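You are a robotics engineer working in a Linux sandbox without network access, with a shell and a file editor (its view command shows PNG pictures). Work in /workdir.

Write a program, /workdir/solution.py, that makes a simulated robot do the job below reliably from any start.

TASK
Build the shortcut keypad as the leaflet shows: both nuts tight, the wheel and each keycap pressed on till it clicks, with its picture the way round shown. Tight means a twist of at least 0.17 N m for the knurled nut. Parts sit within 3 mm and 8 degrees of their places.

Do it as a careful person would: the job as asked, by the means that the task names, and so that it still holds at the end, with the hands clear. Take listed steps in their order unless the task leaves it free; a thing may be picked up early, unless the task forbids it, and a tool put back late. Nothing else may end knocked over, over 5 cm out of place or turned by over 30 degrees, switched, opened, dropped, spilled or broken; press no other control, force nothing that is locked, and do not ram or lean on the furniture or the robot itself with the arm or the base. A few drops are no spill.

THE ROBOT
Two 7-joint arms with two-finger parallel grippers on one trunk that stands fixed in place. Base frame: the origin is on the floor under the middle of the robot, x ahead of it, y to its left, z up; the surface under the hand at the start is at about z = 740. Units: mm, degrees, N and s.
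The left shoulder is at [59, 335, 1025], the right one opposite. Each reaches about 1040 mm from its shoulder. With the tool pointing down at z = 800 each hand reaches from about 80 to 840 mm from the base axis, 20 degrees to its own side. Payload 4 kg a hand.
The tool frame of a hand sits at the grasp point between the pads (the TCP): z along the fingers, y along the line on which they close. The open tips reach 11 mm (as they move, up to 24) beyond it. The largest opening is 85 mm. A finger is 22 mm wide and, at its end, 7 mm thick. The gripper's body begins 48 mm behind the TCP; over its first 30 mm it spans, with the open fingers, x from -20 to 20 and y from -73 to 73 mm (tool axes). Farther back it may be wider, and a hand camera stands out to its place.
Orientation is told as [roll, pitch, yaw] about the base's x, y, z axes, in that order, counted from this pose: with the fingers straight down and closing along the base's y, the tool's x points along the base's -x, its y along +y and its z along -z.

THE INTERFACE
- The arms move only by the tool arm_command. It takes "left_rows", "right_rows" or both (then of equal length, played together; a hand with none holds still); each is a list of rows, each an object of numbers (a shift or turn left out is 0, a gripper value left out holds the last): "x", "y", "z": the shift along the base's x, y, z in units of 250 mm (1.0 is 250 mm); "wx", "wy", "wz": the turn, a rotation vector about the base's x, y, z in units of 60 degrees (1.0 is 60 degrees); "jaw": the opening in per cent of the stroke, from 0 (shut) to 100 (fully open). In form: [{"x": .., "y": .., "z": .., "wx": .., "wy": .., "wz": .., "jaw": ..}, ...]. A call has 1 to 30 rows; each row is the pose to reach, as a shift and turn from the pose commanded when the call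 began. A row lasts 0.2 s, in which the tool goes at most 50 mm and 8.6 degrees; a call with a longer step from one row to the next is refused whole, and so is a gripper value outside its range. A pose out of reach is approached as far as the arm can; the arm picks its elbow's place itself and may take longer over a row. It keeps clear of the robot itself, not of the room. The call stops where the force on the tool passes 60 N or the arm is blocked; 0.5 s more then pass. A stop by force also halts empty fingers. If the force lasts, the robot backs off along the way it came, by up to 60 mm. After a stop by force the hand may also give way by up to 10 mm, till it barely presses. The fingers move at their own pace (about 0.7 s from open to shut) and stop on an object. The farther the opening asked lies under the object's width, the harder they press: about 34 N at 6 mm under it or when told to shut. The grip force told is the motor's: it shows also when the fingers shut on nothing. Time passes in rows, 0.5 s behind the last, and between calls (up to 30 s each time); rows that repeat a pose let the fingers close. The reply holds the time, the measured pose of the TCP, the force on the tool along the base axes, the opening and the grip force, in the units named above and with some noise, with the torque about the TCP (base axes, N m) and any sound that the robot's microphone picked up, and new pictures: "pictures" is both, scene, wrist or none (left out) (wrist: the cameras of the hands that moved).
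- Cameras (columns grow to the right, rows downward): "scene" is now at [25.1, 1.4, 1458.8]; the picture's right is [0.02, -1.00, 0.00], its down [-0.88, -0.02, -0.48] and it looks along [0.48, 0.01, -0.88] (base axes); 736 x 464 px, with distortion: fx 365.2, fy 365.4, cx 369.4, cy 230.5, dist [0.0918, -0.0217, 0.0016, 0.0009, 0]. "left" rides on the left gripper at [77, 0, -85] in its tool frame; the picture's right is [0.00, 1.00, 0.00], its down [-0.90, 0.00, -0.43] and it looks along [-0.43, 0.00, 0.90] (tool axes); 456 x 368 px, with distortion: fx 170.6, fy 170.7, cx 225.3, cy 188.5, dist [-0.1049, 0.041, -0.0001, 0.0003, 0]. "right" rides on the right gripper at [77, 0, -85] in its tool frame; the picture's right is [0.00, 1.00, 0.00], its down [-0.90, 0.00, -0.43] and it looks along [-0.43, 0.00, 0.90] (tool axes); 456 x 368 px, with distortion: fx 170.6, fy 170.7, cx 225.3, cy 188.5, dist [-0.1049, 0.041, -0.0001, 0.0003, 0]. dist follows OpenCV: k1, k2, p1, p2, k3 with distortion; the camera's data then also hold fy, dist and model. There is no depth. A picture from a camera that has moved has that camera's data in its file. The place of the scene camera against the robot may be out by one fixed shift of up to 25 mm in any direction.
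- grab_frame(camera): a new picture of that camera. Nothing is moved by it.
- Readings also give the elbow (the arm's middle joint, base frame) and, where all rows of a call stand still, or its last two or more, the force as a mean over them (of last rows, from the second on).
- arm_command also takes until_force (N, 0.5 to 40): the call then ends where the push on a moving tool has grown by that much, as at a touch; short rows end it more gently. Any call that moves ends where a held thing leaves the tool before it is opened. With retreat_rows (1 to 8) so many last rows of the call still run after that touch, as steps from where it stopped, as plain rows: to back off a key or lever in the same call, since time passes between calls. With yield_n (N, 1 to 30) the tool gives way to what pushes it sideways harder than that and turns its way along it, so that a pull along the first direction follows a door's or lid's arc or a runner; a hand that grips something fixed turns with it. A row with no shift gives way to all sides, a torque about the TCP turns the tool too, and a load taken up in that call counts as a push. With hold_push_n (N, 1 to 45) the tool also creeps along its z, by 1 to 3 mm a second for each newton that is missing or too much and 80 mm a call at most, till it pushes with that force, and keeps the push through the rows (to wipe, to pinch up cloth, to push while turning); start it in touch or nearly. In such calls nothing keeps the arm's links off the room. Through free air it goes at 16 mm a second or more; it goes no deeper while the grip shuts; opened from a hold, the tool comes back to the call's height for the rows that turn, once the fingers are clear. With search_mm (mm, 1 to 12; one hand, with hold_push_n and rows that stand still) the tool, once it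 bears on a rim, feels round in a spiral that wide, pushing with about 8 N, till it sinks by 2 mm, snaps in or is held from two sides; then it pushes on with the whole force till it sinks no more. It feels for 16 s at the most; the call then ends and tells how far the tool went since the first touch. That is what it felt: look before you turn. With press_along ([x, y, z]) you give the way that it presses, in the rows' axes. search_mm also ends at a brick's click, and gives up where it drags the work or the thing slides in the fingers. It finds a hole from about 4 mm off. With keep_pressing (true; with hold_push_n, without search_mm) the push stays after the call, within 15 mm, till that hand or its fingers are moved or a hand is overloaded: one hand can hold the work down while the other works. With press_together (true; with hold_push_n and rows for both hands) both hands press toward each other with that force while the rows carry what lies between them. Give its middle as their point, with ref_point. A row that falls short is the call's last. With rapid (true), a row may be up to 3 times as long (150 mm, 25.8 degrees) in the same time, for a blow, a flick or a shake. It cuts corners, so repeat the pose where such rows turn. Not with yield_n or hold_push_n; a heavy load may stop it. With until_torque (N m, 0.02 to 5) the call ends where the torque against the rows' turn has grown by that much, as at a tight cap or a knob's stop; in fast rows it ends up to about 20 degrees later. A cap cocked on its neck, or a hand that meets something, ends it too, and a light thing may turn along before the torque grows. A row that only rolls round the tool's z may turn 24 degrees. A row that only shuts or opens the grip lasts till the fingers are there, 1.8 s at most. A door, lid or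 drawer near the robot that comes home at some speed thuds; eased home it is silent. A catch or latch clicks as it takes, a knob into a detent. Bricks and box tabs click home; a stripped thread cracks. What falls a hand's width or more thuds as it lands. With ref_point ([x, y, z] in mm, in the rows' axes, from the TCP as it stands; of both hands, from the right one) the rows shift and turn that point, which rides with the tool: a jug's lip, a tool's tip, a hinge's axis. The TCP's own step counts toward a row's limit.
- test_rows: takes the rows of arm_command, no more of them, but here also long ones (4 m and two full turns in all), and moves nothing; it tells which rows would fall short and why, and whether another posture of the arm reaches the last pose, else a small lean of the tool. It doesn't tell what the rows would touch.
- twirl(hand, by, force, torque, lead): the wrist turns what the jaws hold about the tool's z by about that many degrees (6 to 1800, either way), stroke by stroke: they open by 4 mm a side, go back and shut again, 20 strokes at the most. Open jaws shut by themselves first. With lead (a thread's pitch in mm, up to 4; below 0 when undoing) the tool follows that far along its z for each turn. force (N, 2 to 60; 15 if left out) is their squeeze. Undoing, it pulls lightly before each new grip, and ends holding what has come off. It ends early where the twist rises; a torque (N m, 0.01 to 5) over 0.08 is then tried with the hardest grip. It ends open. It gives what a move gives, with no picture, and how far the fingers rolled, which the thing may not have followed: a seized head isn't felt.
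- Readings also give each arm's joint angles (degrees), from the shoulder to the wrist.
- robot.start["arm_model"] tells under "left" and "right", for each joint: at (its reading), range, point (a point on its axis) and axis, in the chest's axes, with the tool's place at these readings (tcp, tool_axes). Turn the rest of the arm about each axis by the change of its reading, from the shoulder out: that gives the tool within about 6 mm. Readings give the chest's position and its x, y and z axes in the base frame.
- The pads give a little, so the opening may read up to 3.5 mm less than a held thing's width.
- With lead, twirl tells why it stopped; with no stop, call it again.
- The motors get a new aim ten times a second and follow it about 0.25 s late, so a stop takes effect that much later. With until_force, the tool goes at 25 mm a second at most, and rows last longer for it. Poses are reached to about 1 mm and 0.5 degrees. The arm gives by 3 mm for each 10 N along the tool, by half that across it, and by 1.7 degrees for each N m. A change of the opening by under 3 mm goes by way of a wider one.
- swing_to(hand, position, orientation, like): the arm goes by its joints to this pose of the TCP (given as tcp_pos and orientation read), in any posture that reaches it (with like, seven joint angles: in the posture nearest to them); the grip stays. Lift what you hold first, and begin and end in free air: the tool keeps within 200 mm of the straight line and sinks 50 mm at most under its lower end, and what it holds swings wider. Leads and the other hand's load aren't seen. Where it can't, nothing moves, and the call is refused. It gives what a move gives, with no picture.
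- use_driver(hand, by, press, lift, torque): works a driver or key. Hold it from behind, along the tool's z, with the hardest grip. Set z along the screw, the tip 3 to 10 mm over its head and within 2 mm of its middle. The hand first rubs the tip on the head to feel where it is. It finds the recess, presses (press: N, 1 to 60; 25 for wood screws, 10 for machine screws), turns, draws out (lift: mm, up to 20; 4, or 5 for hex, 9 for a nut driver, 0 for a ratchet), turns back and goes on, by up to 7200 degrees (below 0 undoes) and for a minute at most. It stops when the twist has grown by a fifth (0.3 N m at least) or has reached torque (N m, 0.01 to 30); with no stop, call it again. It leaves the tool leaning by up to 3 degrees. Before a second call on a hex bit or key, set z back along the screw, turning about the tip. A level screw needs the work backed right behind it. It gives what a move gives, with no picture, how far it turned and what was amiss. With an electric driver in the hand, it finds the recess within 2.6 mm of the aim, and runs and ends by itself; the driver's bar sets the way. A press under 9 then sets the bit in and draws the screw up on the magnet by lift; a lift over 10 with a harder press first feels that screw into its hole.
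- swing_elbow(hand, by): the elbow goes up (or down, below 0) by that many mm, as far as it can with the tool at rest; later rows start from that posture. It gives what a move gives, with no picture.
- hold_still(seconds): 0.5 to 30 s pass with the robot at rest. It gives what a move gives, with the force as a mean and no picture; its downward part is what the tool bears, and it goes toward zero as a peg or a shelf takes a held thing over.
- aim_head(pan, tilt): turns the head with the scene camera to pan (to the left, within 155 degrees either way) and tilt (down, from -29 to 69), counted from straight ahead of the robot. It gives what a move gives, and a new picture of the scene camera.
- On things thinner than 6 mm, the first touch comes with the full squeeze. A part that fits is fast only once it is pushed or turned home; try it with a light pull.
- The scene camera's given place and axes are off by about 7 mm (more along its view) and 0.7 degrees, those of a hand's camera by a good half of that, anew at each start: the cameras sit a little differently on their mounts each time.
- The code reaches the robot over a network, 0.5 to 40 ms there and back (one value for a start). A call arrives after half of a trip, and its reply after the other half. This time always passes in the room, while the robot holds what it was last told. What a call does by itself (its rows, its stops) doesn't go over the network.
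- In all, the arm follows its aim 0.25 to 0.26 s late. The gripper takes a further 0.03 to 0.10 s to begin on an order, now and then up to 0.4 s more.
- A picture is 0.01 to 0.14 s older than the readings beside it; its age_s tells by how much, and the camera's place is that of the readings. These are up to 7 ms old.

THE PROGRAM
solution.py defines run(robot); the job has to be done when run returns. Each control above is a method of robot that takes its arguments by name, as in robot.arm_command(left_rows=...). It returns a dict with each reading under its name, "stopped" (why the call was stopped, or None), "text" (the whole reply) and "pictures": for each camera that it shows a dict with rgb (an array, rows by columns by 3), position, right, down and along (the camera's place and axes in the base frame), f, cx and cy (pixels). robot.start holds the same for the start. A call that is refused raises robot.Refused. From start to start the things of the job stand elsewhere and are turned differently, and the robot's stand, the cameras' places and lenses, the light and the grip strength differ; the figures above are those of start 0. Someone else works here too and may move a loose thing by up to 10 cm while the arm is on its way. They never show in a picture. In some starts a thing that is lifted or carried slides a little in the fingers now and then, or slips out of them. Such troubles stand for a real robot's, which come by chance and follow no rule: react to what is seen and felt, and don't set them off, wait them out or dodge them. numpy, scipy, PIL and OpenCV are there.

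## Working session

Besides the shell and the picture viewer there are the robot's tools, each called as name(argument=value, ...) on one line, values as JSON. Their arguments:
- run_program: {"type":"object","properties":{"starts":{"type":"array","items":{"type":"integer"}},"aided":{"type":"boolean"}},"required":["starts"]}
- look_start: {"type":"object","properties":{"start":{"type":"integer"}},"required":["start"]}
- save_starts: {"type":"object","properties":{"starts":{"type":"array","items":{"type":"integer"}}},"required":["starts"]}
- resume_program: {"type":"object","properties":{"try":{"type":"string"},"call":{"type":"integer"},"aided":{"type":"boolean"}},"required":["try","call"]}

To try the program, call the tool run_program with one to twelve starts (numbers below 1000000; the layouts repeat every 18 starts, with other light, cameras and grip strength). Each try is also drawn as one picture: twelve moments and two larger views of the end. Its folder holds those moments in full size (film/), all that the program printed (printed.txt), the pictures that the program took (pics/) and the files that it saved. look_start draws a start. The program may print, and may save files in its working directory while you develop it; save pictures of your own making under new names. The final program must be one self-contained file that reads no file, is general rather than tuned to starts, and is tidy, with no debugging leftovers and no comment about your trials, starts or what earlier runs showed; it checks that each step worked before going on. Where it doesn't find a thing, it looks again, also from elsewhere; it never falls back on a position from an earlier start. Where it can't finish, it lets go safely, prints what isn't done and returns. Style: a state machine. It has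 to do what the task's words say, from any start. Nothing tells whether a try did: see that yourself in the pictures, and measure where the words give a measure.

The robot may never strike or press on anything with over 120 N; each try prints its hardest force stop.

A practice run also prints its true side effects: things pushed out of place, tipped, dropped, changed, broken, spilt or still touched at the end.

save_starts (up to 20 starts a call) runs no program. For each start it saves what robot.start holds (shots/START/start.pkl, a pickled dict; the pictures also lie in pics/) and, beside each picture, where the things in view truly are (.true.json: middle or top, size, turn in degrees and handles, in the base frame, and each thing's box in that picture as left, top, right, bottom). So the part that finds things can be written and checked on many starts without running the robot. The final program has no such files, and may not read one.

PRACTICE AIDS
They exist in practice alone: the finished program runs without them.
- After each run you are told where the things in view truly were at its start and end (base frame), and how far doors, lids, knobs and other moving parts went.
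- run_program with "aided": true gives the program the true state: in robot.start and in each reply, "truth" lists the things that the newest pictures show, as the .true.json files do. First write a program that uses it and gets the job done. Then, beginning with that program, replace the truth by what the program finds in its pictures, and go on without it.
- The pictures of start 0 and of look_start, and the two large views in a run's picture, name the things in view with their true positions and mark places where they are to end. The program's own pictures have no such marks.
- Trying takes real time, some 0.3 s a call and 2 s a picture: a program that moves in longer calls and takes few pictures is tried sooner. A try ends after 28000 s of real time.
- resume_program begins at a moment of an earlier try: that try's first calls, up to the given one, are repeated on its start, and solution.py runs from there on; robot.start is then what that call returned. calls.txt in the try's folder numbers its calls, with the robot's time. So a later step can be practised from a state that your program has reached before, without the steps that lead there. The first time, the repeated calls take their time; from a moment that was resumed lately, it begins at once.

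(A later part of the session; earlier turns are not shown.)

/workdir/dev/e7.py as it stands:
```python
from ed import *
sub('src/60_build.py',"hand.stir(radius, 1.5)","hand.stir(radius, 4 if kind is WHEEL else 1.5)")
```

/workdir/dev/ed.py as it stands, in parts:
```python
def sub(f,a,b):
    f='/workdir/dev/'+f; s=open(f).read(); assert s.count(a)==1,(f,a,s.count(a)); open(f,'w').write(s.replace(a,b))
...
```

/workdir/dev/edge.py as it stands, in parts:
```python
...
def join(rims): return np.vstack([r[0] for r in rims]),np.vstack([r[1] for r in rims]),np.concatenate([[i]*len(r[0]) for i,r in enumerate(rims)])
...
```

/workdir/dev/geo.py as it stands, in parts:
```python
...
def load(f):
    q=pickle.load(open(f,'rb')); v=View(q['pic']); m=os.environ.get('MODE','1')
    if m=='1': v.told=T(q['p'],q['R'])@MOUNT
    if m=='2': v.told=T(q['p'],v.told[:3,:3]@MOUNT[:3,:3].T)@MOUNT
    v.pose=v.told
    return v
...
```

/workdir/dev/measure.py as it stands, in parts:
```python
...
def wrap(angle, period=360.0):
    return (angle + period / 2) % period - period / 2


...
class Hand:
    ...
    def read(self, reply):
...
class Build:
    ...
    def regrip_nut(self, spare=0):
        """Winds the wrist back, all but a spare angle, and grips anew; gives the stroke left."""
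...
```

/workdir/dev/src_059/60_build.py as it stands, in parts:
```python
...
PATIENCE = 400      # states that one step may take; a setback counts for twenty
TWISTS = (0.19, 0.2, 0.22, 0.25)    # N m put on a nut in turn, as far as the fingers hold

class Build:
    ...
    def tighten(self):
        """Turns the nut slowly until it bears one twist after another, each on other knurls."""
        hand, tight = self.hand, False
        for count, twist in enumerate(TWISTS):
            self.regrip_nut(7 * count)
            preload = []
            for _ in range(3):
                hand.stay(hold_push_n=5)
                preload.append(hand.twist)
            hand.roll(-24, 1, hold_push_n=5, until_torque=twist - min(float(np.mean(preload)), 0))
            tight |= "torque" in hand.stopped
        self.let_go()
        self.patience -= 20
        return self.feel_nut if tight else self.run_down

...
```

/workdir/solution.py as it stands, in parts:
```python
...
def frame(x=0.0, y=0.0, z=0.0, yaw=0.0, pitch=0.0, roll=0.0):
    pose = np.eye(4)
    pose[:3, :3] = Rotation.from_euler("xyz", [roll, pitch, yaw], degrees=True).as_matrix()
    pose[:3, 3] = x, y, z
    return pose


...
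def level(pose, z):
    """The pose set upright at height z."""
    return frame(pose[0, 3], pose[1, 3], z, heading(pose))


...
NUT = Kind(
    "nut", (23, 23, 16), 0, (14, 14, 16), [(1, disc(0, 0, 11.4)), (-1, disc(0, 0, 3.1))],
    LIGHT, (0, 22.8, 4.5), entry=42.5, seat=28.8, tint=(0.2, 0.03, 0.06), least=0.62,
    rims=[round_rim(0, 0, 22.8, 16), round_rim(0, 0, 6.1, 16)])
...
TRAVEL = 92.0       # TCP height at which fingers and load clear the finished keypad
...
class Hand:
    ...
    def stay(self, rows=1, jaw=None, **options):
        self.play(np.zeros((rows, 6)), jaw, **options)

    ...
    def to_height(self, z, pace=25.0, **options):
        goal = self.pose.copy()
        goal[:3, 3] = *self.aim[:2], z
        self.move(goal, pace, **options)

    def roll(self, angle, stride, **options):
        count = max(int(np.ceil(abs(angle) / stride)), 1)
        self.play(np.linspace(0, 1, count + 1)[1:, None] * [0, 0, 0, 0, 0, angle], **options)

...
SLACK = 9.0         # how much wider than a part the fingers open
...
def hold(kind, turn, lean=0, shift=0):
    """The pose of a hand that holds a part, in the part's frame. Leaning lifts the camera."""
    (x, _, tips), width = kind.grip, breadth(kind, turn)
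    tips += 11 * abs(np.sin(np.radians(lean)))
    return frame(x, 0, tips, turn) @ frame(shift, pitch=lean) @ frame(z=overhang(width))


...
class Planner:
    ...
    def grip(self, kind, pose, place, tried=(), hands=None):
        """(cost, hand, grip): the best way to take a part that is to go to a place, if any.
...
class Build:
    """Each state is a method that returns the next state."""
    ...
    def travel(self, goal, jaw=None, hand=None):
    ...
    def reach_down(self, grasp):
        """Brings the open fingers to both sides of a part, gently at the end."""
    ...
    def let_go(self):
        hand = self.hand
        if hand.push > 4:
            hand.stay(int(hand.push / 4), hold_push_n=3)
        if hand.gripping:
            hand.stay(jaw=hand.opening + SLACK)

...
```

```bash
cd /workdir; cp dev/solution_final_059.py solution.py; cat > dev/m2.py <<'EOF'


class Keep:
    def __init__(s, r): s.r = r; s.start = s.last = r.start; s.Refused = r.Refused
    def __getattr__(s, n):
        def f(**k):
            s.last = getattr(s.r, n)(**k)
            return s.last
        return f


def run(robot):
    robot = Keep(robot)
    b = Build(robot)
    nuts = [i for i in robot.aim_head(pan=0, tilt=55)["truth"] if "nut" in i["name"]][:2]
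    for k, n in enumerate(nuts):
        x, y, _ = n["centre"]
        def rel():
            T = robot.last["truth"]
            nut = min((t for t in T if "nut" in t["name"]), key=lambda t: np.hypot(t["centre"][0] - x, t["centre"][1] - y))
            case = [t for t in T if "case" in t["name"]][0]
            return int(nut["yaw"] - case["yaw"])
        hand = b.hand = b.hands[0]
        b.kind = NUT
        pose = frame(x, y, NUT.seat, 0)
        grasp = pose @ hold(NUT, 60)
        b.travel(level(grasp, TRAVEL + 20), NUT.grip[1] + SLACK)
        b.reach_down(grasp)
        r0 = rel()
        hand.stay(jaw=0)
        hand.stay(4, hold_push_n=8)
        print("grip", robot.last["left_grasp_force"])
        if k == 0:
            for step, count in ((3, 18), (-2, 42)):
                log = []
                for _ in range(count):
                    hand.roll(step, 3, hold_push_n=8)
                    log.append("%d/%d:%.2f" % (hand.yaw, r0 - rel(), hand.twist))
                print(" ".join(log))
        else:
            hand.roll(55, 3, hold_push_n=8)
            print("undone to", r0 - rel())
            for t in (0.05, 0.08, 0.11, 0.14, 0.17, 0.2, 0.23, 0.26, 0.3):
                hand.stay(jaw=30)
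                hand.stay(jaw=0)
                hand.stay(3, hold_push_n=6)
                y0, t0 = hand.yaw, hand.twist
                hand.roll(-24, 1, hold_push_n=6, until_torque=t)
                print(t, "pre", t0, "hand %.1f" % (y0 - hand.yaw), "nut", r0 - rel(), "after", hand.twist, "torque" in hand.stopped)
                if t == 0.11:
                    print(hand.stopped)
        b.let_go()
        hand.to_height(120)
EOF
cat dev/m2.py >> solution.py
```

```text
(no output)
```

resume_program(try="059_start171", call=620, aided=true)

```text
start 171: the program ran to its end; ended at 1168 s after 115 calls; force stops 0; side effects: none; picture: runs/062_start171/film.png
truly, at the start (base frame, mm): keypad case middle [486.0, 79.0, 761.0], turned 46.0 degrees; flat battery middle [272.0, 112.0, 746.0], turned 85.0 degrees; switch board middle [412.0, 285.0, 751.0], turned -99.0 degrees; key plate middle [562.0, 312.0, 744.0], turned -89.0 degrees; knurled nut middle [708.0, 309.0, 748.0], turned 5.0 degrees; knurled nut middle [326.0, 292.0, 748.0], turned -117.0 degrees; red keycap middle [429.0, -80.0, 746.0], turned 70.0 degrees; green keycap middle [497.0, -44.0, 746.0], turned 60.0 degrees; yellow keycap middle [359.0, -140.0, 746.0], turned -159.0 degrees; blue keycap middle [383.0, -84.0, 746.0], turned -108.0 degrees; white keycap middle [641.0, -210.0, 746.0], turned 126.0 degrees; black keycap middle [303.0, -97.0, 746.0], turned -83.0 degrees; orange keycap middle [350.0, -270.0, 746.0], turned 11.0 degrees; purple keycap middle [505.0, -117.0, 746.0], turned -180.0 degrees; keypad wheel middle [451.0, -249.0, 748.0], turned 29.0 degrees; pastels middle [498.0, -500.0, 750.0], turned -84.0 degrees
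truly, at the end (base frame, mm): keypad case middle [483.0, 85.0, 761.0], turned 49.0 degrees; switch board middle [482.0, 85.0, 770.0], turned -131.0 degrees; key plate middle [482.0, 85.0, 765.0], turned -131.0 degrees; knurled nut middle [537.0, 148.0, 777.0], turned 113.0 degrees; knurled nut middle [428.0, 22.0, 777.0], turned 148.0 degrees; red keycap middle [528.0, 111.0, 779.0], turned -130.0 degrees; green keycap middle [513.0, 94.0, 779.0], turned -131.0 degrees; yellow keycap middle [498.0, 77.0, 779.0], turned -130.0 degrees; blue keycap middle [483.0, 59.0, 779.0], turned -130.0 degrees; white keycap middle [502.0, 134.0, 779.0], turned -131.0 degrees; black keycap middle [487.0, 116.0, 779.0], turned -130.0 degrees; orange keycap middle [472.0, 99.0, 779.0], turned -131.0 degrees; purple keycap middle [457.0, 81.0, 779.0], turned -130.0 degrees; keypad wheel middle [450.0, 47.0, 779.0], turned -43.0 degrees; putty eraser middle [398.0, -510.0, 749.0], turned -98.0 degrees; pastels middle [498.0, -500.0, 750.0], turned -84.0 degrees
grip 44.2
62/-2:-0.14 65/-6:-0.18 68/-9:-0.13 71/-12:-0.09 74/-15:-0.11 77/-18:-0.10 80/-21:-0.02 83/-24:-0.03 86/-27:-0.02 89/-30:-0.06 92/-33:-0.03 96/-36:-0.02 99/-39:0.00 101/-42:0.00 104/-45:-0.04 107/-48:-0.04 110/-51:-0.05 114/-54:-0.02
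112/-52:-0.01 110/-50:0.01 108/-48:-0.02 106/-46:0.02 104/-44:0.01 102/-42:0.04 100/-40:0.04 98/-38:0.01 96/-36:0.04 94/-34:0.06 92/-32:0.03 90/-30:0.07 88/-28:0.06 86/-26:0.06 84/-24:0.04 82/-22:0.06 80/-20:0.07 78/-18:0.06 76/-16:0.07 74/-14:0.07 72/-12:0.09 70/-11:0.12 68/-9:0.18 66/-7:0.11 64/-5:0.17 62/-4:0.16 60/-4:0.12 58/-4:0.14 56/-4:0.09 54/-4:0.04 52/-4:0.09 50/-4:0.13 48/-3:0.13 46/-2:0.23 44/0:0.22 42/1:0.21 40/3:0.27 38/4:0.20 36/6:0.31 34/7:0.34 32/9:0.26 30/10:0.32
grip 43.5
undone to 322
0.05 pre -0.04 hand 8.4 nut 330 after 0.0 True
0.08 pre -0.01 hand 10.2 nut -20 after -0.05 True
0.11 pre 0.01 hand 3.4 nut -16 after -0.02 True
stopped in row 4 (left hand): the torque grew by the amount asked; the commanded pose is now the measured one
0.14 pre -0.01 hand 4.0 nut -12 after -0.08 True
0.17 pre 0.0 hand 3.1 nut -9 after -0.11 True
0.2 pre -0.03 hand 3.0 nut -7 after -0.04 True
0.23 pre 0.0 hand 7.3 nut 0 after -0.09 True
0.26 pre 0.03 hand 0.6 nut 0 after -0.06 True
0.3 pre 0.05 hand 3.6 nut 3 after -0.17 True
```

```bash
cd /workdir; cat dev/mk.py; for f in runs/0[45]*/log.txt; do g=$(grep -m3 "n24 hold_push_n=5 until_torque" $f | grep -o " g[0-9]*$" | tail -1); [ -n "$g" ] && echo "$g $(dirname $f | sed 's/.*start//')"; done | sort -u | tr -d 'g' | sort -n | awk '{printf "%s:%s ", $2, $1}'
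```

```text
"""mk.py [final] [stop=N] [resume=path/b###.pkl]"""
import sys,glob,pickle
s=''.join(open(f).read() for f in sorted(glob.glob('/workdir/dev/src/*.py')))
o=dict(a.split('=') for a in sys.argv[1:] if '=' in a)
if 'final' not in sys.argv:
    s+=open('/workdir/dev/hooks.py').read()+'\nSTOP=%s\nRESUME=%s\n'%(o.get('stop',99),'_pk.loads(%r)'%open(o['resume'],'rb').read() if 'resume' in o else None)
    if 'extra' in o: s+=open(o['extra']).read()
compile(s,'s','exec'); open('/workdir/solution.py','w').write(s)
139:21 155:21 114:22 118:22 157:22 105:23 137:23 120:24 142:24 108:26 113:27 148:27 146:28 151:28 116:29 117:30 138:30 150:30 154:30 145:31 122:32 136:32 149:33 156:34 147:36 158:36 115:37 152:37 159:37 106:38 121:40 143:40 140:42 144:42 123:44 153:44 
```

```bash
cd /workdir/dev; cat > x11.py <<'EOF'

_feel = Build.feel_nut
def feel_nut(self):
    import json
    hand, spy = self.hand, self.robot
    x, y = self.pose[:2, 3]
    def both():
        T = spy.last["truth"]
        nut = min((t for t in T if "nut" in t["name"]), key=lambda t: np.hypot(t["centre"][0] - x, t["centre"][1] - y))
        case = [t for t in T if "key plate" in t["name"]][0]
        return nut["yaw"] - case["yaw"], case["yaw"]
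    r0, c0 = both()
    rel = lambda: int(wrap(r0 - both()[0]))
    rec = dict(extra=[], undo=[], redo=[])
    for count, twist in enumerate((0.26, 0.28, 0.3, 0.3, 0.33, 0.6)):
        self.regrip_nut(5 * count)
        rec["grip"] = spy.last[hand.side + "_grasp_force"]
        hand.stay(3, hold_push_n=6)
        hand.roll(-30, 1, hold_push_n=6, until_torque=twist)
        rec["extra"].append((twist, rel(), int(wrap(c0 - both()[1])), "torque" in hand.stopped, "crack" in spy.last["text"]))
    self.regrip_nut(100)
    hand.stay(3, hold_push_n=8)
    for _ in range(12):
        hand.roll(8, 2, hold_push_n=8)
        rec["undo"].append((rel(), hand.twist))
        if rel() < -32: break
    self.regrip_nut(0)
    hand.stay(3, hold_push_n=8)
    for _ in range(40):
        hand.roll(-1.5, 3, hold_push_n=8)
        rec["redo"].append((rel(), hand.twist))
        if rel() > 4: break
    self.let_go()
    json.dump(rec, open("nut%d.json" % len(self.fitted), "w"))
    return _feel(self)
Build.feel_nut = feel_nut
EOF
python3 mk.py stop=5 extra=x11.py
```

```text
(no output)
```

run_program(starts=[139,155,114,118,157,120,148,150,156,153], aided=true)

```text
start 139: the program ran to its end; ended at 967 s after 582 calls; force stops 0; side effects: none; picture: runs/063_start139/film.png
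truly, at the start (base frame, mm): keypad case middle [434.0, 40.0, 761.0], turned 109.0 degrees; flat battery middle [317.0, 64.0, 746.0], turned -68.0 degrees; switch board middle [415.0, 252.0, 751.0], turned 94.0 degrees; key plate middle [542.0, 281.0, 744.0], turned -96.0 degrees; knurled nut middle [605.0, 29.0, 748.0], turned 75.0 degrees; knurled nut middle [556.0, 62.0, 748.0], turned 118.0 degrees; red keycap middle [557.0, -30.0, 746.0], turned 162.0 degrees; green keycap middle [335.0, -138.0, 746.0], turned 77.0 degrees; yellow keycap middle [388.0, -230.0, 746.0], turned -23.0 degrees; blue keycap middle [608.0, -239.0, 746.0], turned -146.0 degrees; white keycap middle [437.0, -350.0, 746.0], turned -36.0 degrees; black keycap middle [403.0, -114.0, 746.0], turned 151.0 degrees; orange keycap middle [448.0, -259.0, 746.0], turned 156.0 degrees; purple keycap middle [280.0, -201.0, 746.0], turned 47.0 degrees; keypad wheel middle [652.0, -181.0, 748.0], turned 72.0 degrees; keypad leaflet middle [743.0, 81.0, 873.0], turned -88.0 degrees
truly, at the end (base frame, mm): keypad case middle [435.0, 41.0, 761.0], turned 109.0 degrees; switch board middle [434.0, 41.0, 770.0], turned 109.0 degrees; key plate middle [434.0, 41.0, 765.0], turned 109.0 degrees; knurled nut middle [408.0, 119.0, 777.0], turned 162.0 degrees; knurled nut middle [461.0, -38.0, 777.0], turned 179.0 degrees; red keycap middle [557.0, -30.0, 746.0], turned 162.0 degrees; green keycap middle [335.0, -138.0, 746.0], turned 77.0 degrees; yellow keycap middle [388.0, -230.0, 746.0], turned -23.0 degrees; blue keycap middle [608.0, -239.0, 746.0], turned -146.0 degrees; white keycap middle [437.0, -350.0, 746.0], turned -36.0 degrees; black keycap middle [403.0, -114.0, 746.0], turned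 151.0 degrees; orange keycap middle [448.0, -259.0, 746.0], turned 156.0 degrees; purple keycap middle [280.0, -201.0, 746.0], turned 47.0 degrees; keypad wheel middle [652.0, -181.0, 748.0], turned 72.0 degrees; putty eraser middle [398.0, -560.0, 749.0], turned -98.0 degrees; pastels middle [498.0, -550.0, 750.0], turned -84.0 degrees
setback: the fingers met something on their way to the plate
not done: red keycap, green keycap, white keycap, black keycap, yellow keycap, orange keycap, blue keycap, purple keycap, wheel

start 155: the program ran to its end; ended at 931 s after 565 calls; force stops 0; side effects: none; picture: runs/063_start155/film.png
truly, at the start (base frame, mm): keypad case middle [536.0, 66.0, 761.0], turned -109.0 degrees; flat battery middle [357.0, 246.0, 746.0], turned 28.0 degrees; switch board middle [514.0, 310.0, 751.0], turned -96.0 degrees; key plate middle [657.0, 293.0, 744.0], turned -90.0 degrees; knurled nut middle [672.0, 31.0, 748.0], turned -69.0 degrees; knurled nut middle [679.0, 102.0, 748.0], turned -22.0 degrees; red keycap middle [570.0, -171.0, 746.0], turned -114.0 degrees; green keycap middle [577.0, -242.0, 746.0], turned 123.0 degrees; yellow keycap middle [329.0, 154.0, 746.0], turned 16.0 degrees; blue keycap middle [637.0, 132.0, 746.0], turned -152.0 degrees; white keycap middle [420.0, 191.0, 746.0], turned 66.0 degrees; black keycap middle [710.0, -247.0, 746.0], turned -77.0 degrees; orange keycap middle [430.0, 83.0, 746.0], turned -41.0 degrees; purple keycap middle [617.0, -201.0, 746.0], turned 105.0 degrees; keypad wheel middle [418.0, -20.0, 748.0], turned -58.0 degrees; keypad leaflet middle [843.0, 187.0, 873.0], turned -100.0 degrees
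truly, at the end (base frame, mm): keypad case middle [537.0, 66.0, 761.0], turned -110.0 degrees; switch board middle [537.0, 65.0, 770.0], turned -110.0 degrees; key plate middle [538.0, 65.0, 765.0], turned -110.0 degrees; knurled nut middle [509.0, -12.0, 777.0], turned -114.0 degrees; knurled nut middle [565.0, 144.0, 777.0], turned -31.0 degrees; red keycap middle [570.0, -171.0, 746.0], turned -114.0 degrees; green keycap middle [577.0, -242.0, 746.0], turned 123.0 degrees; yellow keycap middle [329.0, 154.0, 746.0], turned 16.0 degrees; blue keycap middle [637.0, 132.0, 746.0], turned -152.0 degrees; white keycap middle [420.0, 191.0, 746.0], turned 66.0 degrees; black keycap middle [710.0, -247.0, 746.0], turned -77.0 degrees; orange keycap middle [430.0, 83.0, 746.0], turned -41.0 degrees; purple keycap middle [617.0, -201.0, 746.0], turned 105.0 degrees; keypad wheel middle [418.0, -20.0, 748.0], turned -58.0 degrees; putty eraser middle [498.0, -510.0, 749.0], turned -98.0 degrees; pastels middle [598.0, -500.0, 750.0], turned -84.0 degrees
SWING 2
not done: red keycap, green keycap, white keycap, black keycap, yellow keycap, orange keycap, blue keycap, purple keycap, wheel

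start 114: the program ran to its end; ended at 968 s after 587 calls; force stops 0; side effects: none; picture: runs/063_start114/film.png
truly, at the start (base frame, mm): keypad case middle [632.0, -215.0, 761.0], turned -108.0 degrees; flat battery middle [510.0, 116.0, 746.0], turned 137.0 degrees; switch board middle [438.0, 311.0, 751.0], turned 93.0 degrees; key plate middle [547.0, 276.0, 744.0], turned -87.0 degrees; knurled nut middle [390.0, 56.0, 748.0], turned 148.0 degrees; knurled nut middle [288.0, 105.0, 748.0], turned 179.0 degrees; red keycap middle [442.0, 0.0, 746.0], turned -31.0 degrees; green keycap middle [335.0, -97.0, 746.0], turned -19.0 degrees; yellow keycap middle [512.0, 55.0, 746.0], turned 170.0 degrees; blue keycap middle [512.0, -120.0, 746.0], turned -112.0 degrees; white keycap middle [283.0, 29.0, 746.0], turned 116.0 degrees; black keycap middle [334.0, 31.0, 746.0], turned -173.0 degrees; orange keycap middle [495.0, -193.0, 746.0], turned -111.0 degrees; purple keycap middle [423.0, -183.0, 746.0], turned -2.0 degrees; keypad wheel middle [571.0, 116.0, 748.0], turned -167.0 degrees; putty eraser middle [448.0, -460.0, 749.0], turned -98.0 degrees
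truly, at the end (base frame, mm): keypad case middle [517.0, -34.0, 761.0], turned -150.0 degrees; switch board middle [516.0, -34.0, 770.0], turned 30.0 degrees; key plate middle [516.0, -35.0, 765.0], turned 30.0 degrees; knurled nut middle [589.0, 7.0, 777.0], turned 132.0 degrees; knurled nut middle [445.0, -76.0, 777.0], turned 159.0 degrees; red keycap middle [442.0, 0.0, 746.0], turned -31.0 degrees; green keycap middle [335.0, -97.0, 746.0], turned -19.0 degrees; yellow keycap middle [512.0, 55.0, 746.0], turned 170.0 degrees; blue keycap middle [512.0, -120.0, 746.0], turned -112.0 degrees; white keycap middle [283.0, 29.0, 746.0], turned 116.0 degrees; black keycap middle [334.0, 31.0, 746.0], turned -173.0 degrees; orange keycap middle [495.0, -193.0, 746.0], turned -111.0 degrees; purple keycap middle [423.0, -183.0, 746.0], turned -2.0 degrees; keypad wheel middle [571.0, 116.0, 748.0], turned -167.0 degrees; putty eraser middle [448.0, -460.0, 749.0], turned -98.0 degrees; pastels middle [548.0, -450.0, 750.0], turned -84.0 degrees
not done: red keycap, green keycap, white keycap, black keycap, yellow keycap, orange keycap, blue keycap, purple keycap, wheel

start 118: the program ran to its end; ended at 966 s after 576 calls; force stops 0; side effects: none; picture: runs/063_start118/film.png
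truly, at the start (base frame, mm): keypad case middle [467.0, 4.0, 761.0], turned -93.0 degrees; flat battery middle [350.0, 25.0, 746.0], turned -156.0 degrees; switch board middle [471.0, 241.0, 751.0], turned 91.0 degrees; key plate middle [596.0, 134.0, 744.0], turned 73.0 degrees; knurled nut middle [464.0, -154.0, 748.0], turned -160.0 degrees; knurled nut middle [585.0, -8.0, 748.0], turned 152.0 degrees; red keycap middle [547.0, -86.0, 746.0], turned 176.0 degrees; green keycap middle [435.0, -408.0, 746.0], turned -60.0 degrees; yellow keycap middle [536.0, -320.0, 746.0], turned -94.0 degrees; blue keycap middle [606.0, -325.0, 746.0], turned -42.0 degrees; white keycap middle [503.0, -232.0, 746.0], turned 52.0 degrees; black keycap middle [653.0, -58.0, 746.0], turned 26.0 degrees; orange keycap middle [354.0, -117.0, 746.0], turned 119.0 degrees; purple keycap middle [336.0, -38.0, 746.0], turned 179.0 degrees; keypad wheel middle [362.0, -157.0, 748.0], turned 87.0 degrees; keypad leaflet middle [799.0, -105.0, 873.0], turned -86.0 degrees
truly, at the end (base frame, mm): keypad case middle [471.0, 5.0, 761.0], turned -92.0 degrees; switch board middle [470.0, 6.0, 770.0], turned 88.0 degrees; key plate middle [470.0, 6.0, 765.0], turned 88.0 degrees; knurled nut middle [473.0, 88.0, 777.0], turned 82.0 degrees; knurled nut middle [468.0, -78.0, 777.0], turned -176.0 degrees; red keycap middle [547.0, -86.0, 746.0], turned 176.0 degrees; green keycap middle [435.0, -408.0, 746.0], turned -60.0 degrees; yellow keycap middle [536.0, -320.0, 746.0], turned -94.0 degrees; blue keycap middle [606.0, -325.0, 746.0], turned -42.0 degrees; white keycap middle [503.0, -232.0, 746.0], turned 52.0 degrees; black keycap middle [653.0, -58.0, 746.0], turned 26.0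 degrees; orange keycap middle [354.0, -117.0, 746.0], turned 119.0 degrees; purple keycap middle [336.0, -38.0, 746.0], turned 179.0 degrees; keypad wheel middle [362.0, -157.0, 748.0], turned 87.0 degrees; putty eraser middle [448.0, -610.0, 749.0], turned -98.0 degrees; pastels middle [548.0, -600.0, 750.0], turned -84.0 degrees
setback: the fingers did not close on the battery
not done: red keycap, green keycap, white keycap, black keycap, yellow keycap, orange keycap, blue keycap, purple keycap, wheel

start 157: the program ran to its end; ended at 964 s after 580 calls; force stops 0; side effects: none; picture: runs/063_start157/film.png
truly, at the start (base frame, mm): keypad case middle [434.0, 40.0, 761.0], turned 109.0 degrees; flat battery middle [317.0, 64.0, 746.0], turned -68.0 degrees; switch board middle [415.0, 252.0, 751.0], turned 94.0 degrees; key plate middle [542.0, 281.0, 744.0], turned -96.0 degrees; knurled nut middle [605.0, 29.0, 748.0], turned 75.0 degrees; knurled nut middle [556.0, 62.0, 748.0], turned 118.0 degrees; red keycap middle [557.0, -30.0, 746.0], turned 162.0 degrees; green keycap middle [335.0, -138.0, 746.0], turned 77.0 degrees; yellow keycap middle [388.0, -230.0, 746.0], turned -23.0 degrees; blue keycap middle [608.0, -239.0, 746.0], turned -146.0 degrees; white keycap middle [437.0, -350.0, 746.0], turned -36.0 degrees; black keycap middle [403.0, -114.0, 746.0], turned 151.0 degrees; orange keycap middle [448.0, -259.0, 746.0], turned 156.0 degrees; purple keycap middle [280.0, -201.0, 746.0], turned 47.0 degrees; keypad wheel middle [652.0, -181.0, 748.0], turned 72.0 degrees; keypad leaflet middle [743.0, 81.0, 873.0], turned -88.0 degrees
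truly, at the end (base frame, mm): keypad case middle [434.0, 39.0, 761.0], turned 108.0 degrees; switch board middle [434.0, 38.0, 770.0], turned 108.0 degrees; key plate middle [434.0, 38.0, 765.0], turned 108.0 degrees; knurled nut middle [409.0, 118.0, 777.0], turned -109.0 degrees; knurled nut middle [460.0, -40.0, 777.0], turned 176.0 degrees; red keycap middle [557.0, -30.0, 746.0], turned 162.0 degrees; green keycap middle [335.0, -138.0, 746.0], turned 77.0 degrees; yellow keycap middle [388.0, -230.0, 746.0], turned -23.0 degrees; blue keycap middle [608.0, -239.0, 746.0], turned -146.0 degrees; white keycap middle [437.0, -350.0, 746.0], turned -36.0 degrees; black keycap middle [403.0, -114.0, 746.0], turned 151.0 degrees; orange keycap middle [448.0, -259.0, 746.0], turned 156.0 degrees; purple keycap middle [280.0, -201.0, 746.0], turned 47.0 degrees; keypad wheel middle [652.0, -181.0, 748.0], turned 72.0 degrees; putty eraser middle [398.0, -560.0, 749.0], turned -98.0 degrees; pastels middle [498.0, -550.0, 750.0], turned -84.0 degrees
not done: red keycap, green keycap, white keycap, black keycap, yellow keycap, orange keycap, blue keycap, purple keycap, wheel

start 120: the program ran to its end; ended at 902 s after 551 calls; force stops 0; side effects: none; picture: runs/063_start120/film.png
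truly, at the start (base frame, mm): keypad case middle [344.0, 26.0, 761.0], turned -87.0 degrees; flat battery middle [354.0, 261.0, 746.0], turned 159.0 degrees; switch board middle [440.0, 150.0, 751.0], turned -93.0 degrees; key plate middle [585.0, 251.0, 744.0], turned -86.0 degrees; knurled nut middle [361.0, 180.0, 748.0], turned 168.0 degrees; knurled nut middle [447.0, -65.0, 748.0], turned 159.0 degrees; red keycap middle [583.0, -261.0, 746.0], turned 163.0 degrees; green keycap middle [518.0, -154.0, 746.0], turned 106.0 degrees; yellow keycap middle [594.0, -213.0, 746.0], turned 130.0 degrees; blue keycap middle [424.0, -190.0, 746.0], turned 135.0 degrees; white keycap middle [526.0, -74.0, 746.0], turned -57.0 degrees; black keycap middle [680.0, -266.0, 746.0], turned -161.0 degrees; orange keycap middle [550.0, -193.0, 746.0], turned 121.0 degrees; purple keycap middle [499.0, -18.0, 746.0], turned -123.0 degrees; keypad wheel middle [473.0, -388.0, 748.0], turned -19.0 degrees; keypad leaflet middle [803.0, 51.0, 873.0], turned -84.0 degrees
truly, at the end (base frame, mm): keypad case middle [344.0, 25.0, 761.0], turned -87.0 degrees; switch board middle [344.0, 25.0, 770.0], turned -88.0 degrees; key plate middle [344.0, 25.0, 765.0], turned -88.0 degrees; knurled nut middle [348.0, -58.0, 777.0], turned 57.0 degrees; knurled nut middle [340.0, 108.0, 777.0], turned 113.0 degrees; red keycap middle [583.0, -261.0, 746.0], turned 163.0 degrees; green keycap middle [518.0, -154.0, 746.0], turned 106.0 degrees; yellow keycap middle [594.0, -213.0, 746.0], turned 130.0 degrees; blue keycap middle [424.0, -190.0, 746.0], turned 135.0 degrees; white keycap middle [526.0, -74.0, 746.0], turned -57.0 degrees; black keycap middle [680.0, -266.0, 746.0],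 turned -161.0 degrees; orange keycap middle [550.0, -193.0, 746.0], turned 121.0 degrees; purple keycap middle [499.0, -18.0, 746.0], turned -123.0 degrees; keypad wheel middle [473.0, -388.0, 748.0], turned -19.0 degrees; putty eraser middle [448.0, -610.0, 749.0], turned -98.0 degrees; lid middle [700.0, 570.0, 908.0], turned -95.0 degrees
not done: red keycap, green keycap, white keycap, black keycap, yellow keycap, orange keycap, blue keycap, purple keycap, wheel

start 148: the program ran to its end; ended at 1043 s after 622 calls; force stops 0; side effects: none; picture: runs/063_start148/film.png
truly, at the start (base frame, mm): keypad case middle [508.0, -63.0, 761.0], turned 153.0 degrees; flat battery middle [338.0, -31.0, 746.0], turned 50.0 degrees; switch board middle [289.0, 129.0, 751.0], turned 89.0 degrees; key plate middle [459.0, 164.0, 744.0], turned -84.0 degrees; knurled nut middle [263.0, 283.0, 748.0], turned 54.0 degrees; knurled nut middle [359.0, 167.0, 748.0], turned 55.0 degrees; red keycap middle [506.0, -273.0, 746.0], turned 99.0 degrees; green keycap middle [444.0, -220.0, 746.0], turned -142.0 degrees; yellow keycap middle [381.0, 58.0, 746.0], turned 81.0 degrees; blue keycap middle [318.0, -265.0, 746.0], turned 115.0 degrees; white keycap middle [581.0, -240.0, 746.0], turned 82.0 degrees; black keycap middle [510.0, -370.0, 746.0], turned 120.0 degrees; orange keycap middle [558.0, 36.0, 746.0], turned -139.0 degrees; purple keycap middle [543.0, -411.0, 746.0], turned -51.0 degrees; keypad wheel middle [366.0, -135.0, 748.0], turned 85.0 degrees; keypad leaflet middle [758.0, -76.0, 873.0], turned -89.0 degrees
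truly, at the end (base frame, mm): keypad case middle [507.0, -62.0, 761.0], turned 154.0 degrees; switch board middle [507.0, -62.0, 770.0], turned 154.0 degrees; key plate middle [507.0, -62.0, 765.0], turned 154.0 degrees; knurled nut middle [581.0, -99.0, 777.0], turned -59.0 degrees; knurled nut middle [432.0, -25.0, 777.0], turned 154.0 degrees; red keycap middle [506.0, -273.0, 746.0], turned 99.0 degrees; green keycap middle [444.0, -220.0, 746.0], turned -142.0 degrees; yellow keycap middle [381.0, 58.0, 746.0], turned 81.0 degrees; blue keycap middle [318.0, -265.0, 746.0], turned 115.0 degrees; white keycap middle [581.0, -240.0, 746.0], turned 82.0 degrees; black keycap middle [510.0, -370.0, 746.0], turned 120.0 degrees; orange keycap middle [558.0, 36.0, 746.0], turned -139.0 degrees; purple keycap middle [543.0, -411.0, 746.0], turned -51.0 degrees; keypad wheel middle [366.0, -135.0, 748.0], turned 85.0 degrees; lid middle [650.0, 570.0, 908.0], turned -95.0 degrees; putty eraser middle [398.0, -610.0, 749.0], turned -98.0 degrees
setback: the part slipped out of the fingers
setback: the fingers did not close on the plate
not done: red keycap, green keycap, white keycap, black keycap, yellow keycap, orange keycap, blue keycap, purple keycap, wheel

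start 150: the program ran to its end; ended at 941 s after 581 calls; force stops 0; side effects: none; picture: runs/063_start150/film.png
truly, at the start (base frame, mm): keypad case middle [632.0, -215.0, 761.0], turned -108.0 degrees; flat battery middle [510.0, 116.0, 746.0], turned 137.0 degrees; switch board middle [438.0, 311.0, 751.0], turned 93.0 degrees; key plate middle [547.0, 276.0, 744.0], turned -87.0 degrees; knurled nut middle [390.0, 56.0, 748.0], turned 148.0 degrees; knurled nut middle [288.0, 105.0, 748.0], turned 179.0 degrees; red keycap middle [442.0, 0.0, 746.0], turned -31.0 degrees; green keycap middle [335.0, -97.0, 746.0], turned -19.0 degrees; yellow keycap middle [512.0, 55.0, 746.0], turned 170.0 degrees; blue keycap middle [512.0, -120.0, 746.0], turned -112.0 degrees; white keycap middle [283.0, 29.0, 746.0], turned 116.0 degrees; black keycap middle [334.0, 31.0, 746.0], turned -173.0 degrees; orange keycap middle [495.0, -193.0, 746.0], turned -111.0 degrees; purple keycap middle [423.0, -183.0, 746.0], turned -2.0 degrees; keypad wheel middle [571.0, 116.0, 748.0], turned -167.0 degrees; keypad leaflet middle [785.0, 146.0, 873.0], turned -90.0 degrees
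truly, at the end (base frame, mm): keypad case middle [486.0, -69.0, 761.0], turned -152.0 degrees; switch board middle [486.0, -70.0, 770.0], turned 28.0 degrees; key plate middle [486.0, -70.0, 765.0], turned 28.0 degrees; knurled nut middle [412.0, -108.0, 777.0], turned 117.0 degrees; knurled nut middle [559.0, -30.0, 777.0], turned 156.0 degrees; red keycap middle [442.0, 0.0, 746.0], turned -31.0 degrees; green keycap middle [335.0, -97.0, 746.0], turned -19.0 degrees; yellow keycap middle [512.0, 55.0, 746.0], turned 170.0 degrees; blue keycap middle [512.0, -120.0, 746.0], turned -112.0 degrees; white keycap middle [283.0, 29.0, 746.0], turned 116.0 degrees; black keycap middle [334.0, 31.0, 746.0], turned -173.0 degrees; orange keycap middle [495.0, -193.0, 746.0], turned -111.0 degrees; purple keycap middle [423.0, -183.0, 746.0], turned -2.0 degrees; keypad wheel middle [571.0, 116.0, 748.0], turned -167.0 degrees; putty eraser middle [448.0, -460.0, 749.0], turned -98.0 degrees; pastels middle [548.0, -450.0, 750.0], turned -84.0 degrees
setback: the fingers did not close on the nut
not done: red keycap, green keycap, white keycap, black keycap, yellow keycap, orange keycap, blue keycap, purple keycap, wheel

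start 156: the program ran to its end; ended at 830 s after 535 calls; force stops 0; side effects: none; picture: runs/063_start156/film.png
truly, at the start (base frame, mm): keypad case middle [344.0, 26.0, 761.0], turned -87.0 degrees; flat battery middle [354.0, 261.0, 746.0], turned 159.0 degrees; switch board middle [440.0, 150.0, 751.0], turned -93.0 degrees; key plate middle [585.0, 251.0, 744.0], turned -86.0 degrees; knurled nut middle [361.0, 180.0, 748.0], turned 168.0 degrees; knurled nut middle [447.0, -65.0, 748.0], turned 159.0 degrees; red keycap middle [583.0, -261.0, 746.0], turned 163.0 degrees; green keycap middle [518.0, -154.0, 746.0], turned 106.0 degrees; yellow keycap middle [594.0, -213.0, 746.0], turned 130.0 degrees; blue keycap middle [424.0, -190.0, 746.0], turned 135.0 degrees; white keycap middle [526.0, -74.0, 746.0], turned -57.0 degrees; black keycap middle [680.0, -266.0, 746.0], turned -161.0 degrees; orange keycap middle [550.0, -193.0, 746.0], turned 121.0 degrees; purple keycap middle [499.0, -18.0, 746.0], turned -123.0 degrees; keypad wheel middle [473.0, -388.0, 748.0], turned -19.0 degrees; keypad leaflet middle [803.0, 51.0, 873.0], turned -84.0 degrees
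truly, at the end (base frame, mm): keypad case middle [343.0, 27.0, 761.0], turned -87.0 degrees; switch board middle [343.0, 28.0, 770.0], turned -87.0 degrees; key plate middle [343.0, 28.0, 765.0], turned -87.0 degrees; knurled nut middle [348.0, -56.0, 777.0], turned 84.0 degrees; knurled nut middle [339.0, 110.0, 777.0], turned 111.0 degrees; red keycap middle [583.0, -261.0, 746.0], turned 163.0 degrees; green keycap middle [518.0, -154.0, 746.0], turned 106.0 degrees; yellow keycap middle [594.0, -213.0, 746.0], turned 130.0 degrees; blue keycap middle [424.0, -190.0, 746.0], turned 135.0 degrees; white keycap middle [526.0, -74.0, 746.0], turned -57.0 degrees; black keycap middle [680.0, -266.0, 746.0], turned -161.0 degrees; orange keycap middle [550.0, -193.0, 746.0], turned 121.0 degrees; purple keycap middle [499.0, -18.0, 746.0], turned -123.0 degrees; keypad wheel middle [473.0, -388.0, 748.0], turned -19.0 degrees; putty eraser middle [448.0, -610.0, 749.0], turned -98.0 degrees; lid middle [700.0, 570.0, 908.0], turned -95.0 degrees
not done: red keycap, green keycap, white keycap, black keycap, yellow keycap, orange keycap, blue keycap, purple keycap, wheel

start 153: the program ran to its end; ended at 966 s after 600 calls; force stops 0; side effects: none; picture: runs/063_start153/film.png
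truly, at the start (base frame, mm): keypad case middle [486.0, 80.0, 761.0], turned 46.0 degrees; flat battery middle [271.0, 112.0, 746.0], turned 85.0 degrees; switch board middle [412.0, 285.0, 751.0], turned -99.0 degrees; key plate middle [562.0, 312.0, 744.0], turned -89.0 degrees; knurled nut middle [708.0, 309.0, 748.0], turned 5.0 degrees; knurled nut middle [326.0, 292.0, 748.0], turned -117.0 degrees; red keycap middle [429.0, -79.0, 746.0], turned 70.0 degrees; green keycap middle [497.0, -44.0, 746.0], turned 60.0 degrees; yellow keycap middle [359.0, -140.0, 746.0], turned -159.0 degrees; blue keycap middle [383.0, -84.0, 746.0], turned -108.0 degrees; white keycap middle [641.0, -210.0, 746.0], turned 126.0 degrees; black keycap middle [303.0, -97.0, 746.0], turned -83.0 degrees; orange keycap middle [350.0, -270.0, 746.0], turned 11.0 degrees; purple keycap middle [505.0, -117.0, 746.0], turned -180.0 degrees; keypad wheel middle [451.0, -249.0, 748.0], turned 29.0 degrees; pastels middle [498.0, -500.0, 750.0], turned -84.0 degrees
truly, at the end (base frame, mm): keypad case middle [485.0, 81.0, 761.0], turned 42.0 degrees; switch board middle [485.0, 81.0, 770.0], turned -138.0 degrees; key plate middle [485.0, 81.0, 765.0], turned -138.0 degrees; knurled nut middle [546.0, 137.0, 777.0], turned 114.0 degrees; knurled nut middle [423.0, 25.0, 777.0], turned 138.0 degrees; red keycap middle [429.0, -79.0, 746.0], turned 70.0 degrees; green keycap middle [497.0, -44.0, 746.0], turned 60.0 degrees; yellow keycap middle [359.0, -140.0, 746.0], turned -159.0 degrees; blue keycap middle [383.0, -84.0, 746.0], turned -108.0 degrees; white keycap middle [641.0, -210.0, 746.0], turned 126.0 degrees; black keycap middle [303.0, -97.0, 746.0], turned -83.0 degrees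; orange keycap middle [350.0, -270.0, 746.0], turned 11.0 degrees; purple keycap middle [505.0, -117.0, 746.0], turned -180.0 degrees; keypad wheel middle [451.0, -249.0, 748.0], turned 29.0 degrees; putty eraser middle [398.0, -510.0, 749.0], turned -98.0 degrees; pastels middle [498.0, -500.0, 750.0], turned -84.0 degrees
setback: the board does not go in
setback: the fingers met something on their way to the plate
not done: red keycap, green keycap, white keycap, black keycap, yellow keycap, orange keycap, blue keycap, purple keycap, wheel
```

```bash
cd /workdir; cp dev/solution_final_059.py solution.py; cat > dev/tq.py <<'EOF'
import glob, json, sys, numpy as np, cv2
from scipy.optimize import least_squares
fs = sorted(glob.glob(f'/workdir/runs/{sys.argv[1]}_start*/nut*.json'))
R = [json.load(open(f)) for f in fs]
D = []
for k, r in enumerate(R):
    a = np.array(r['redo'])
    if len(a) < 4: continue
    ok = np.r_[False, False, (a[2:, 0] - a[:-2, 0] >= 2) & (a[2:, 0] - a[1:-1, 0] >= 1)]
    D += [(k, x, t) for x, t in a[ok]]
D = np.array(D); K = D[:, 0].astype(int)
def model(v): return v[0] + v[1] * np.maximum(D[:, 1] + v[2:][K], 0)
v = least_squares(lambda v: model(v) - D[:, 2], np.r_[0.03, 0.008, np.full(len(R), 22.)], loss='soft_l1', f_scale=0.04).x
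print('free %.3f slope %.4f rms %.3f' % (v[0], v[1], np.std(model(v) - D[:, 2])))
for f, r, s in sorted(zip(fs, R, v[2:]), key=lambda t: t[1]['grip']):
    print(f.split('start')[1][:8], 'g%.0f past seat %.0f T=%.3f' % (r['grip'], s, v[0] + v[1] * s), ' '.join('%d%s%s%s' % (e[1], 'T' if e[3] else '-', '(c%d)' % e[2] if e[2] else '', 'CRACK' if e[4] else '') for e in r['extra']))
im = np.full((420, 900, 3), 255, np.uint8)
P = lambda x, t: (int(330 + x * 12), int(360 - t * 1000))
for t in (0, .1, .17, .2, .3): cv2.line(im, P(-27, t), P(47, t), (200, 200, 200)); cv2.putText(im, str(t), P(-27, t), 0, .4, (0, 0, 0))
for x in range(-20, 50, 10): cv2.line(im, P(x, -.05), P(x, .35), (200, 200, 200)); cv2.putText(im, str(x), P(x, -.05), 0, .4, (0, 0, 0))
for (k, x, t) in D: cv2.circle(im, P(x + v[2 + int(k)], t), 2, (200, 0, 0) if R[int(k)]['grip'] < 26 else (0, 150, 0), -1)
for k, r in enumerate(R):
    for x, t in r['undo']: cv2.circle(im, P(x + v[2 + k], -t), 2, (0, 0, 220), -1)
cv2.imwrite('/workdir/dev/m_tq.png', im)
EOF
python3 dev/tq.py 063; grep -l crack runs/063*/log.txt
```

```text
free 0.041 slope 0.0069 rms 0.029
155/nut3 g21 past seat 22 T=0.194 1T 3- 5- 7- 8- 8-(c1)
155/nut4 g21 past seat 23 T=0.204 2- 3- 5- 6- 8- 8-(c1)
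118/nut3 g22 past seat 22 T=0.194 1- 3- 4- 5- 6- 6-
139/nut3 g22 past seat 22 T=0.191 1T 3- 4-(c1) 6-(c1) 8-(c1) 9-(c1)
118/nut4 g22 past seat 20 T=0.183 1- 10- 15-(c1) 18-(c1) 20-(c1) 27-(c1)
139/nut4 g22 past seat 24 T=0.207 1T 3T 5- 6- 7-(c1) 8-(c1)
157/nut3 g22 past seat 24 T=0.208 2- 3- 5- 6- 8- 13-
114/nut3 g23 past seat 21 T=0.189 2T 4- 5- 7- 8- 9-
114/nut4 g23 past seat 19 T=0.172 3- 4- 6- 8- 9- 10-
157/nut4 g23 past seat 22 T=0.190 2- 4- 6- 7- 8- 9-
120/nut3 g24 past seat 23 T=0.202 1T 3- 4- 6- 7- 8-
120/nut4 g25 past seat 22 T=0.195 2T 3T 5- 6- 7- 8-
148/nut3 g27 past seat 23 T=0.201 -1T(c1) 2-(c1) 3T(c1) 5-(c1) 7-(c1) 8-
148/nut4 g27 past seat 23 T=0.203 2T 3T 6- 7T 9- 10-
150/nut4 g30 past seat 24 T=0.206 2T 2T 4T 5T(c1) 6T(c1) 8-(c1)
150/nut3 g30 past seat 24 T=0.206 1T 2T 3T 4T 7-(c1) 9-(c1)
156/nut3 g34 past seat 26 T=0.224 1T 2T 5T 5T 7- 9-
156/nut4 g34 past seat 25 T=0.214 2T 3T 6- 7T 8T 10-
153/nut4 g43 past seat 25 T=0.213 1T 2T 3T 5T 7T 10-(c1)
153/nut3 g43 past seat 21 T=0.186 2T 4T 6T 7T 9T 13-(c4)
```

View /workdir/dev/m_tq.png

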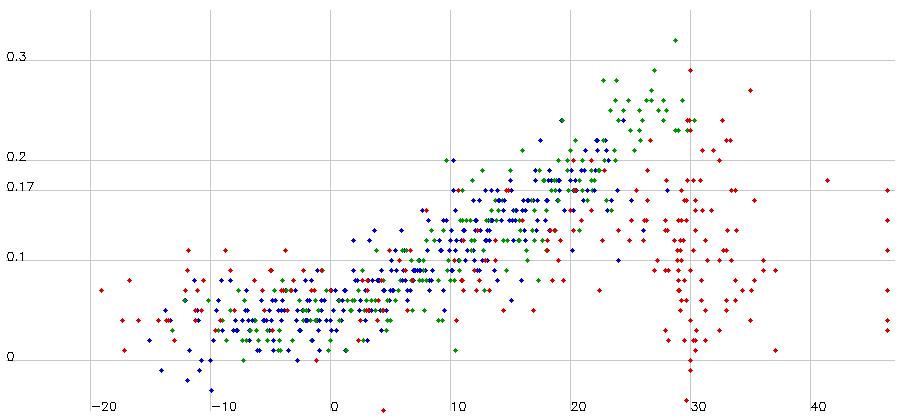

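```bash
cd /workdir; grep "n30 hold_push_n=6" runs/063_start118/log.txt | cut -c1-200; cd dev; cat > e_.py <<'EOF'
from ed import *
f='src/60_build.py'
sub(f,'''TWISTS = (0.19, 0.2, 0.22, 0.25)    # N m put on a nut in turn, as far as the fingers hold''',
'''TWISTS = np.linspace(0.19, 0.35, 13)    # N m put on a nut in turn, as far as the fingers hold''')
sub(f,'''        """Turns the nut slowly until it bears one twist after another, each on other knurls."""
        hand, tight = self.hand, False
        for count, twist in enumerate(TWISTS):
            self.regrip_nut(7 * count)
            preload = []
            for _ in range(3):
                hand.stay(hold_push_n=5)
                preload.append(hand.twist)
            hand.roll(-24, 1, hold_push_n=5, until_torque=twist - min(float(np.mean(preload)), 0))
''','''        """Turns the nut slowly until it bears one twist after another, each on other knurls.

        A stroke ends on a peak of the twist, so the steps go well beyond what counts as tight."""
        hand, tight = self.hand, False
        for count, twist in enumerate(TWISTS):
            self.regrip_nut(5 * (count % 5))
            preload = []
            for _ in range(3):
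                hand.stay(hold_push_n=6)
                preload.append(hand.twist)
            hand.roll(-30, 1, hold_push_n=6, until_torque=float(twist - min(np.mean(preload), 0)))
''')
EOF
python3 e_.py; python3 - <<'EOF'
s=open('/workdir/dev/x11.py').read()
s=s.replace('enumerate((0.26, 0.28, 0.3, 0.3, 0.33, 0.6))','enumerate(())')
s=s.replace('''    self.regrip_nut(100)
    hand.stay(3, hold_push_n=8)
    for _ in range(12):
        hand.roll(8, 2, hold_push_n=8)
        rec["undo"].append((rel(), hand.twist))
        if rel() < -32: break
''','''    for k in range(4):
        self.regrip_nut(100)
        rec["grip"] = spy.last[hand.side + "_grasp_force"]
        hand.stay(3, hold_push_n=8)
        for _ in range(6):
            hand.roll(15, 0.5 if rel() > -12 else 3, hold_push_n=8)
            rec["undo"].append((rel(), hand.twist))
            if rel() < -38: break
        if rel() < -38: break
''').replace('if rel() > 4: break','if rel() > -3: break').replace('range(40)','range(34)')
open('/workdir/dev/x12.py','w').write(s)
EOF
python3 mk.py stop=5 extra=x12.py
```

```text
    #231 t418 l n30 hold_push_n=6 until_torque=0.26 -> 465.0 -78.2 53.9 y-170.3 w22.8 F[-0.6, 1.5, 6.1] M[0.02, 0.06, 0.01]   | nut [  1.    0.2 -16.9] y-171 tilt0 g21
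    #238 t434 l n30 hold_push_n=6 until_torque=0.28 -> 466.4 -77.9 53.0 y-175.3 w22.7 F[-2.2, 1.0, 6.4] M[0.03, 0.07, 0.13]   | nut [ -1.4  -0.1 -16. ] y-173 tilt0 g22
    #245 t449 l n30 hold_push_n=6 until_torque=0.3 -> 466.4 -78.1 53.5 y179.6 w22.7 F[0.7, 0.8, 4.3] M[0.07, 0.03, 0.02]   | nut [ -1.4   0.1 -16.5] y-174 tilt0 g22
    #252 t464 l n30 hold_push_n=6 until_torque=0.3 -> 467.0 -78.3 54.5 y174.4 w22.3 F[1.3, -2.6, 4.3] M[-0.06, 0.0, 0.04]   | nut [ -2.    0.3 -17.5] y-175 tilt0 g22
    #259 t478 l n30 hold_push_n=6 until_torque=0.33 -> 465.8 -77.9 53.3 y169.7 w22.0 F[0.0, 0.2, 4.1] M[0.07, 0.0, 0.11]   | nut [ -0.8  -0.1 -16.3] y-176 tilt0 g22
    #266 t490 l n30 hold_push_n=6 until_torque=0.6 -> 464.8 -77.7 53.5 y164.6 w22.5 F[0.1, 0.1, 6.7] M[0.04, 0.0, 0.19]   | nut [  0.2  -0.3 -16.5] y-176 tilt0 g22
    #467 t824 r n30 hold_push_n=6 until_torque=0.26 -> 473.3 89.0 53.1 y5.7 w22.1 F[0.0, -0.4, 7.1] M[-0.02, -0.02, 0.14]   | nut [ -1.3   0.  -16.1] y86 tilt0 g21
    #474 t839 r n30 hold_push_n=6 until_torque=0.28 -> 473.1 88.9 53.1 y0.8 w22.4 F[1.2, -2.4, 3.8] M[-0.12, 0.06, 0.18]   | nut [ -1.1   0.1 -16.1] y77 tilt0 g22
    #480 t854 r n30 hold_push_n=6 until_torque=0.3 -> 472.5 88.9 53.1 y-4.0 w21.8 F[-0.8, -1.2, 7.0] M[-0.07, 0.07, 0.13]   | nut [ -0.5   0.1 -16.1] y71 tilt0 g22
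    #487 t868 r n30 hold_push_n=6 until_torque=0.3 -> 472.7 88.6 53.0 y-8.7 w22.4 F[1.3, 0.3, 6.0] M[-0.07, -0.05, 0.18]   | nut [ -0.7   0.4 -16. ] y68 tilt0 g22
    #494 t882 r n30 hold_push_n=6 until_torque=0.33 -> 471.8 88.4 52.9 y-14.1 w22.1 F[0.6, 2.3, 6.2] M[-0.11, 0.02, 0.16]   | nut [  0.2  -0.4 -15.9] y66 tilt0 g22
    #501 t895 r n30 hold_push_n=6 until_torque=0.6 -> 473.2 87.9 52.8 y-18.9 w22.2 F[0.1, -1.3, 6.7] M[-0.05, 0.08, 0.25]   | nut [ -1.2   0.1 -15.8] y59 tilt0 g22
```

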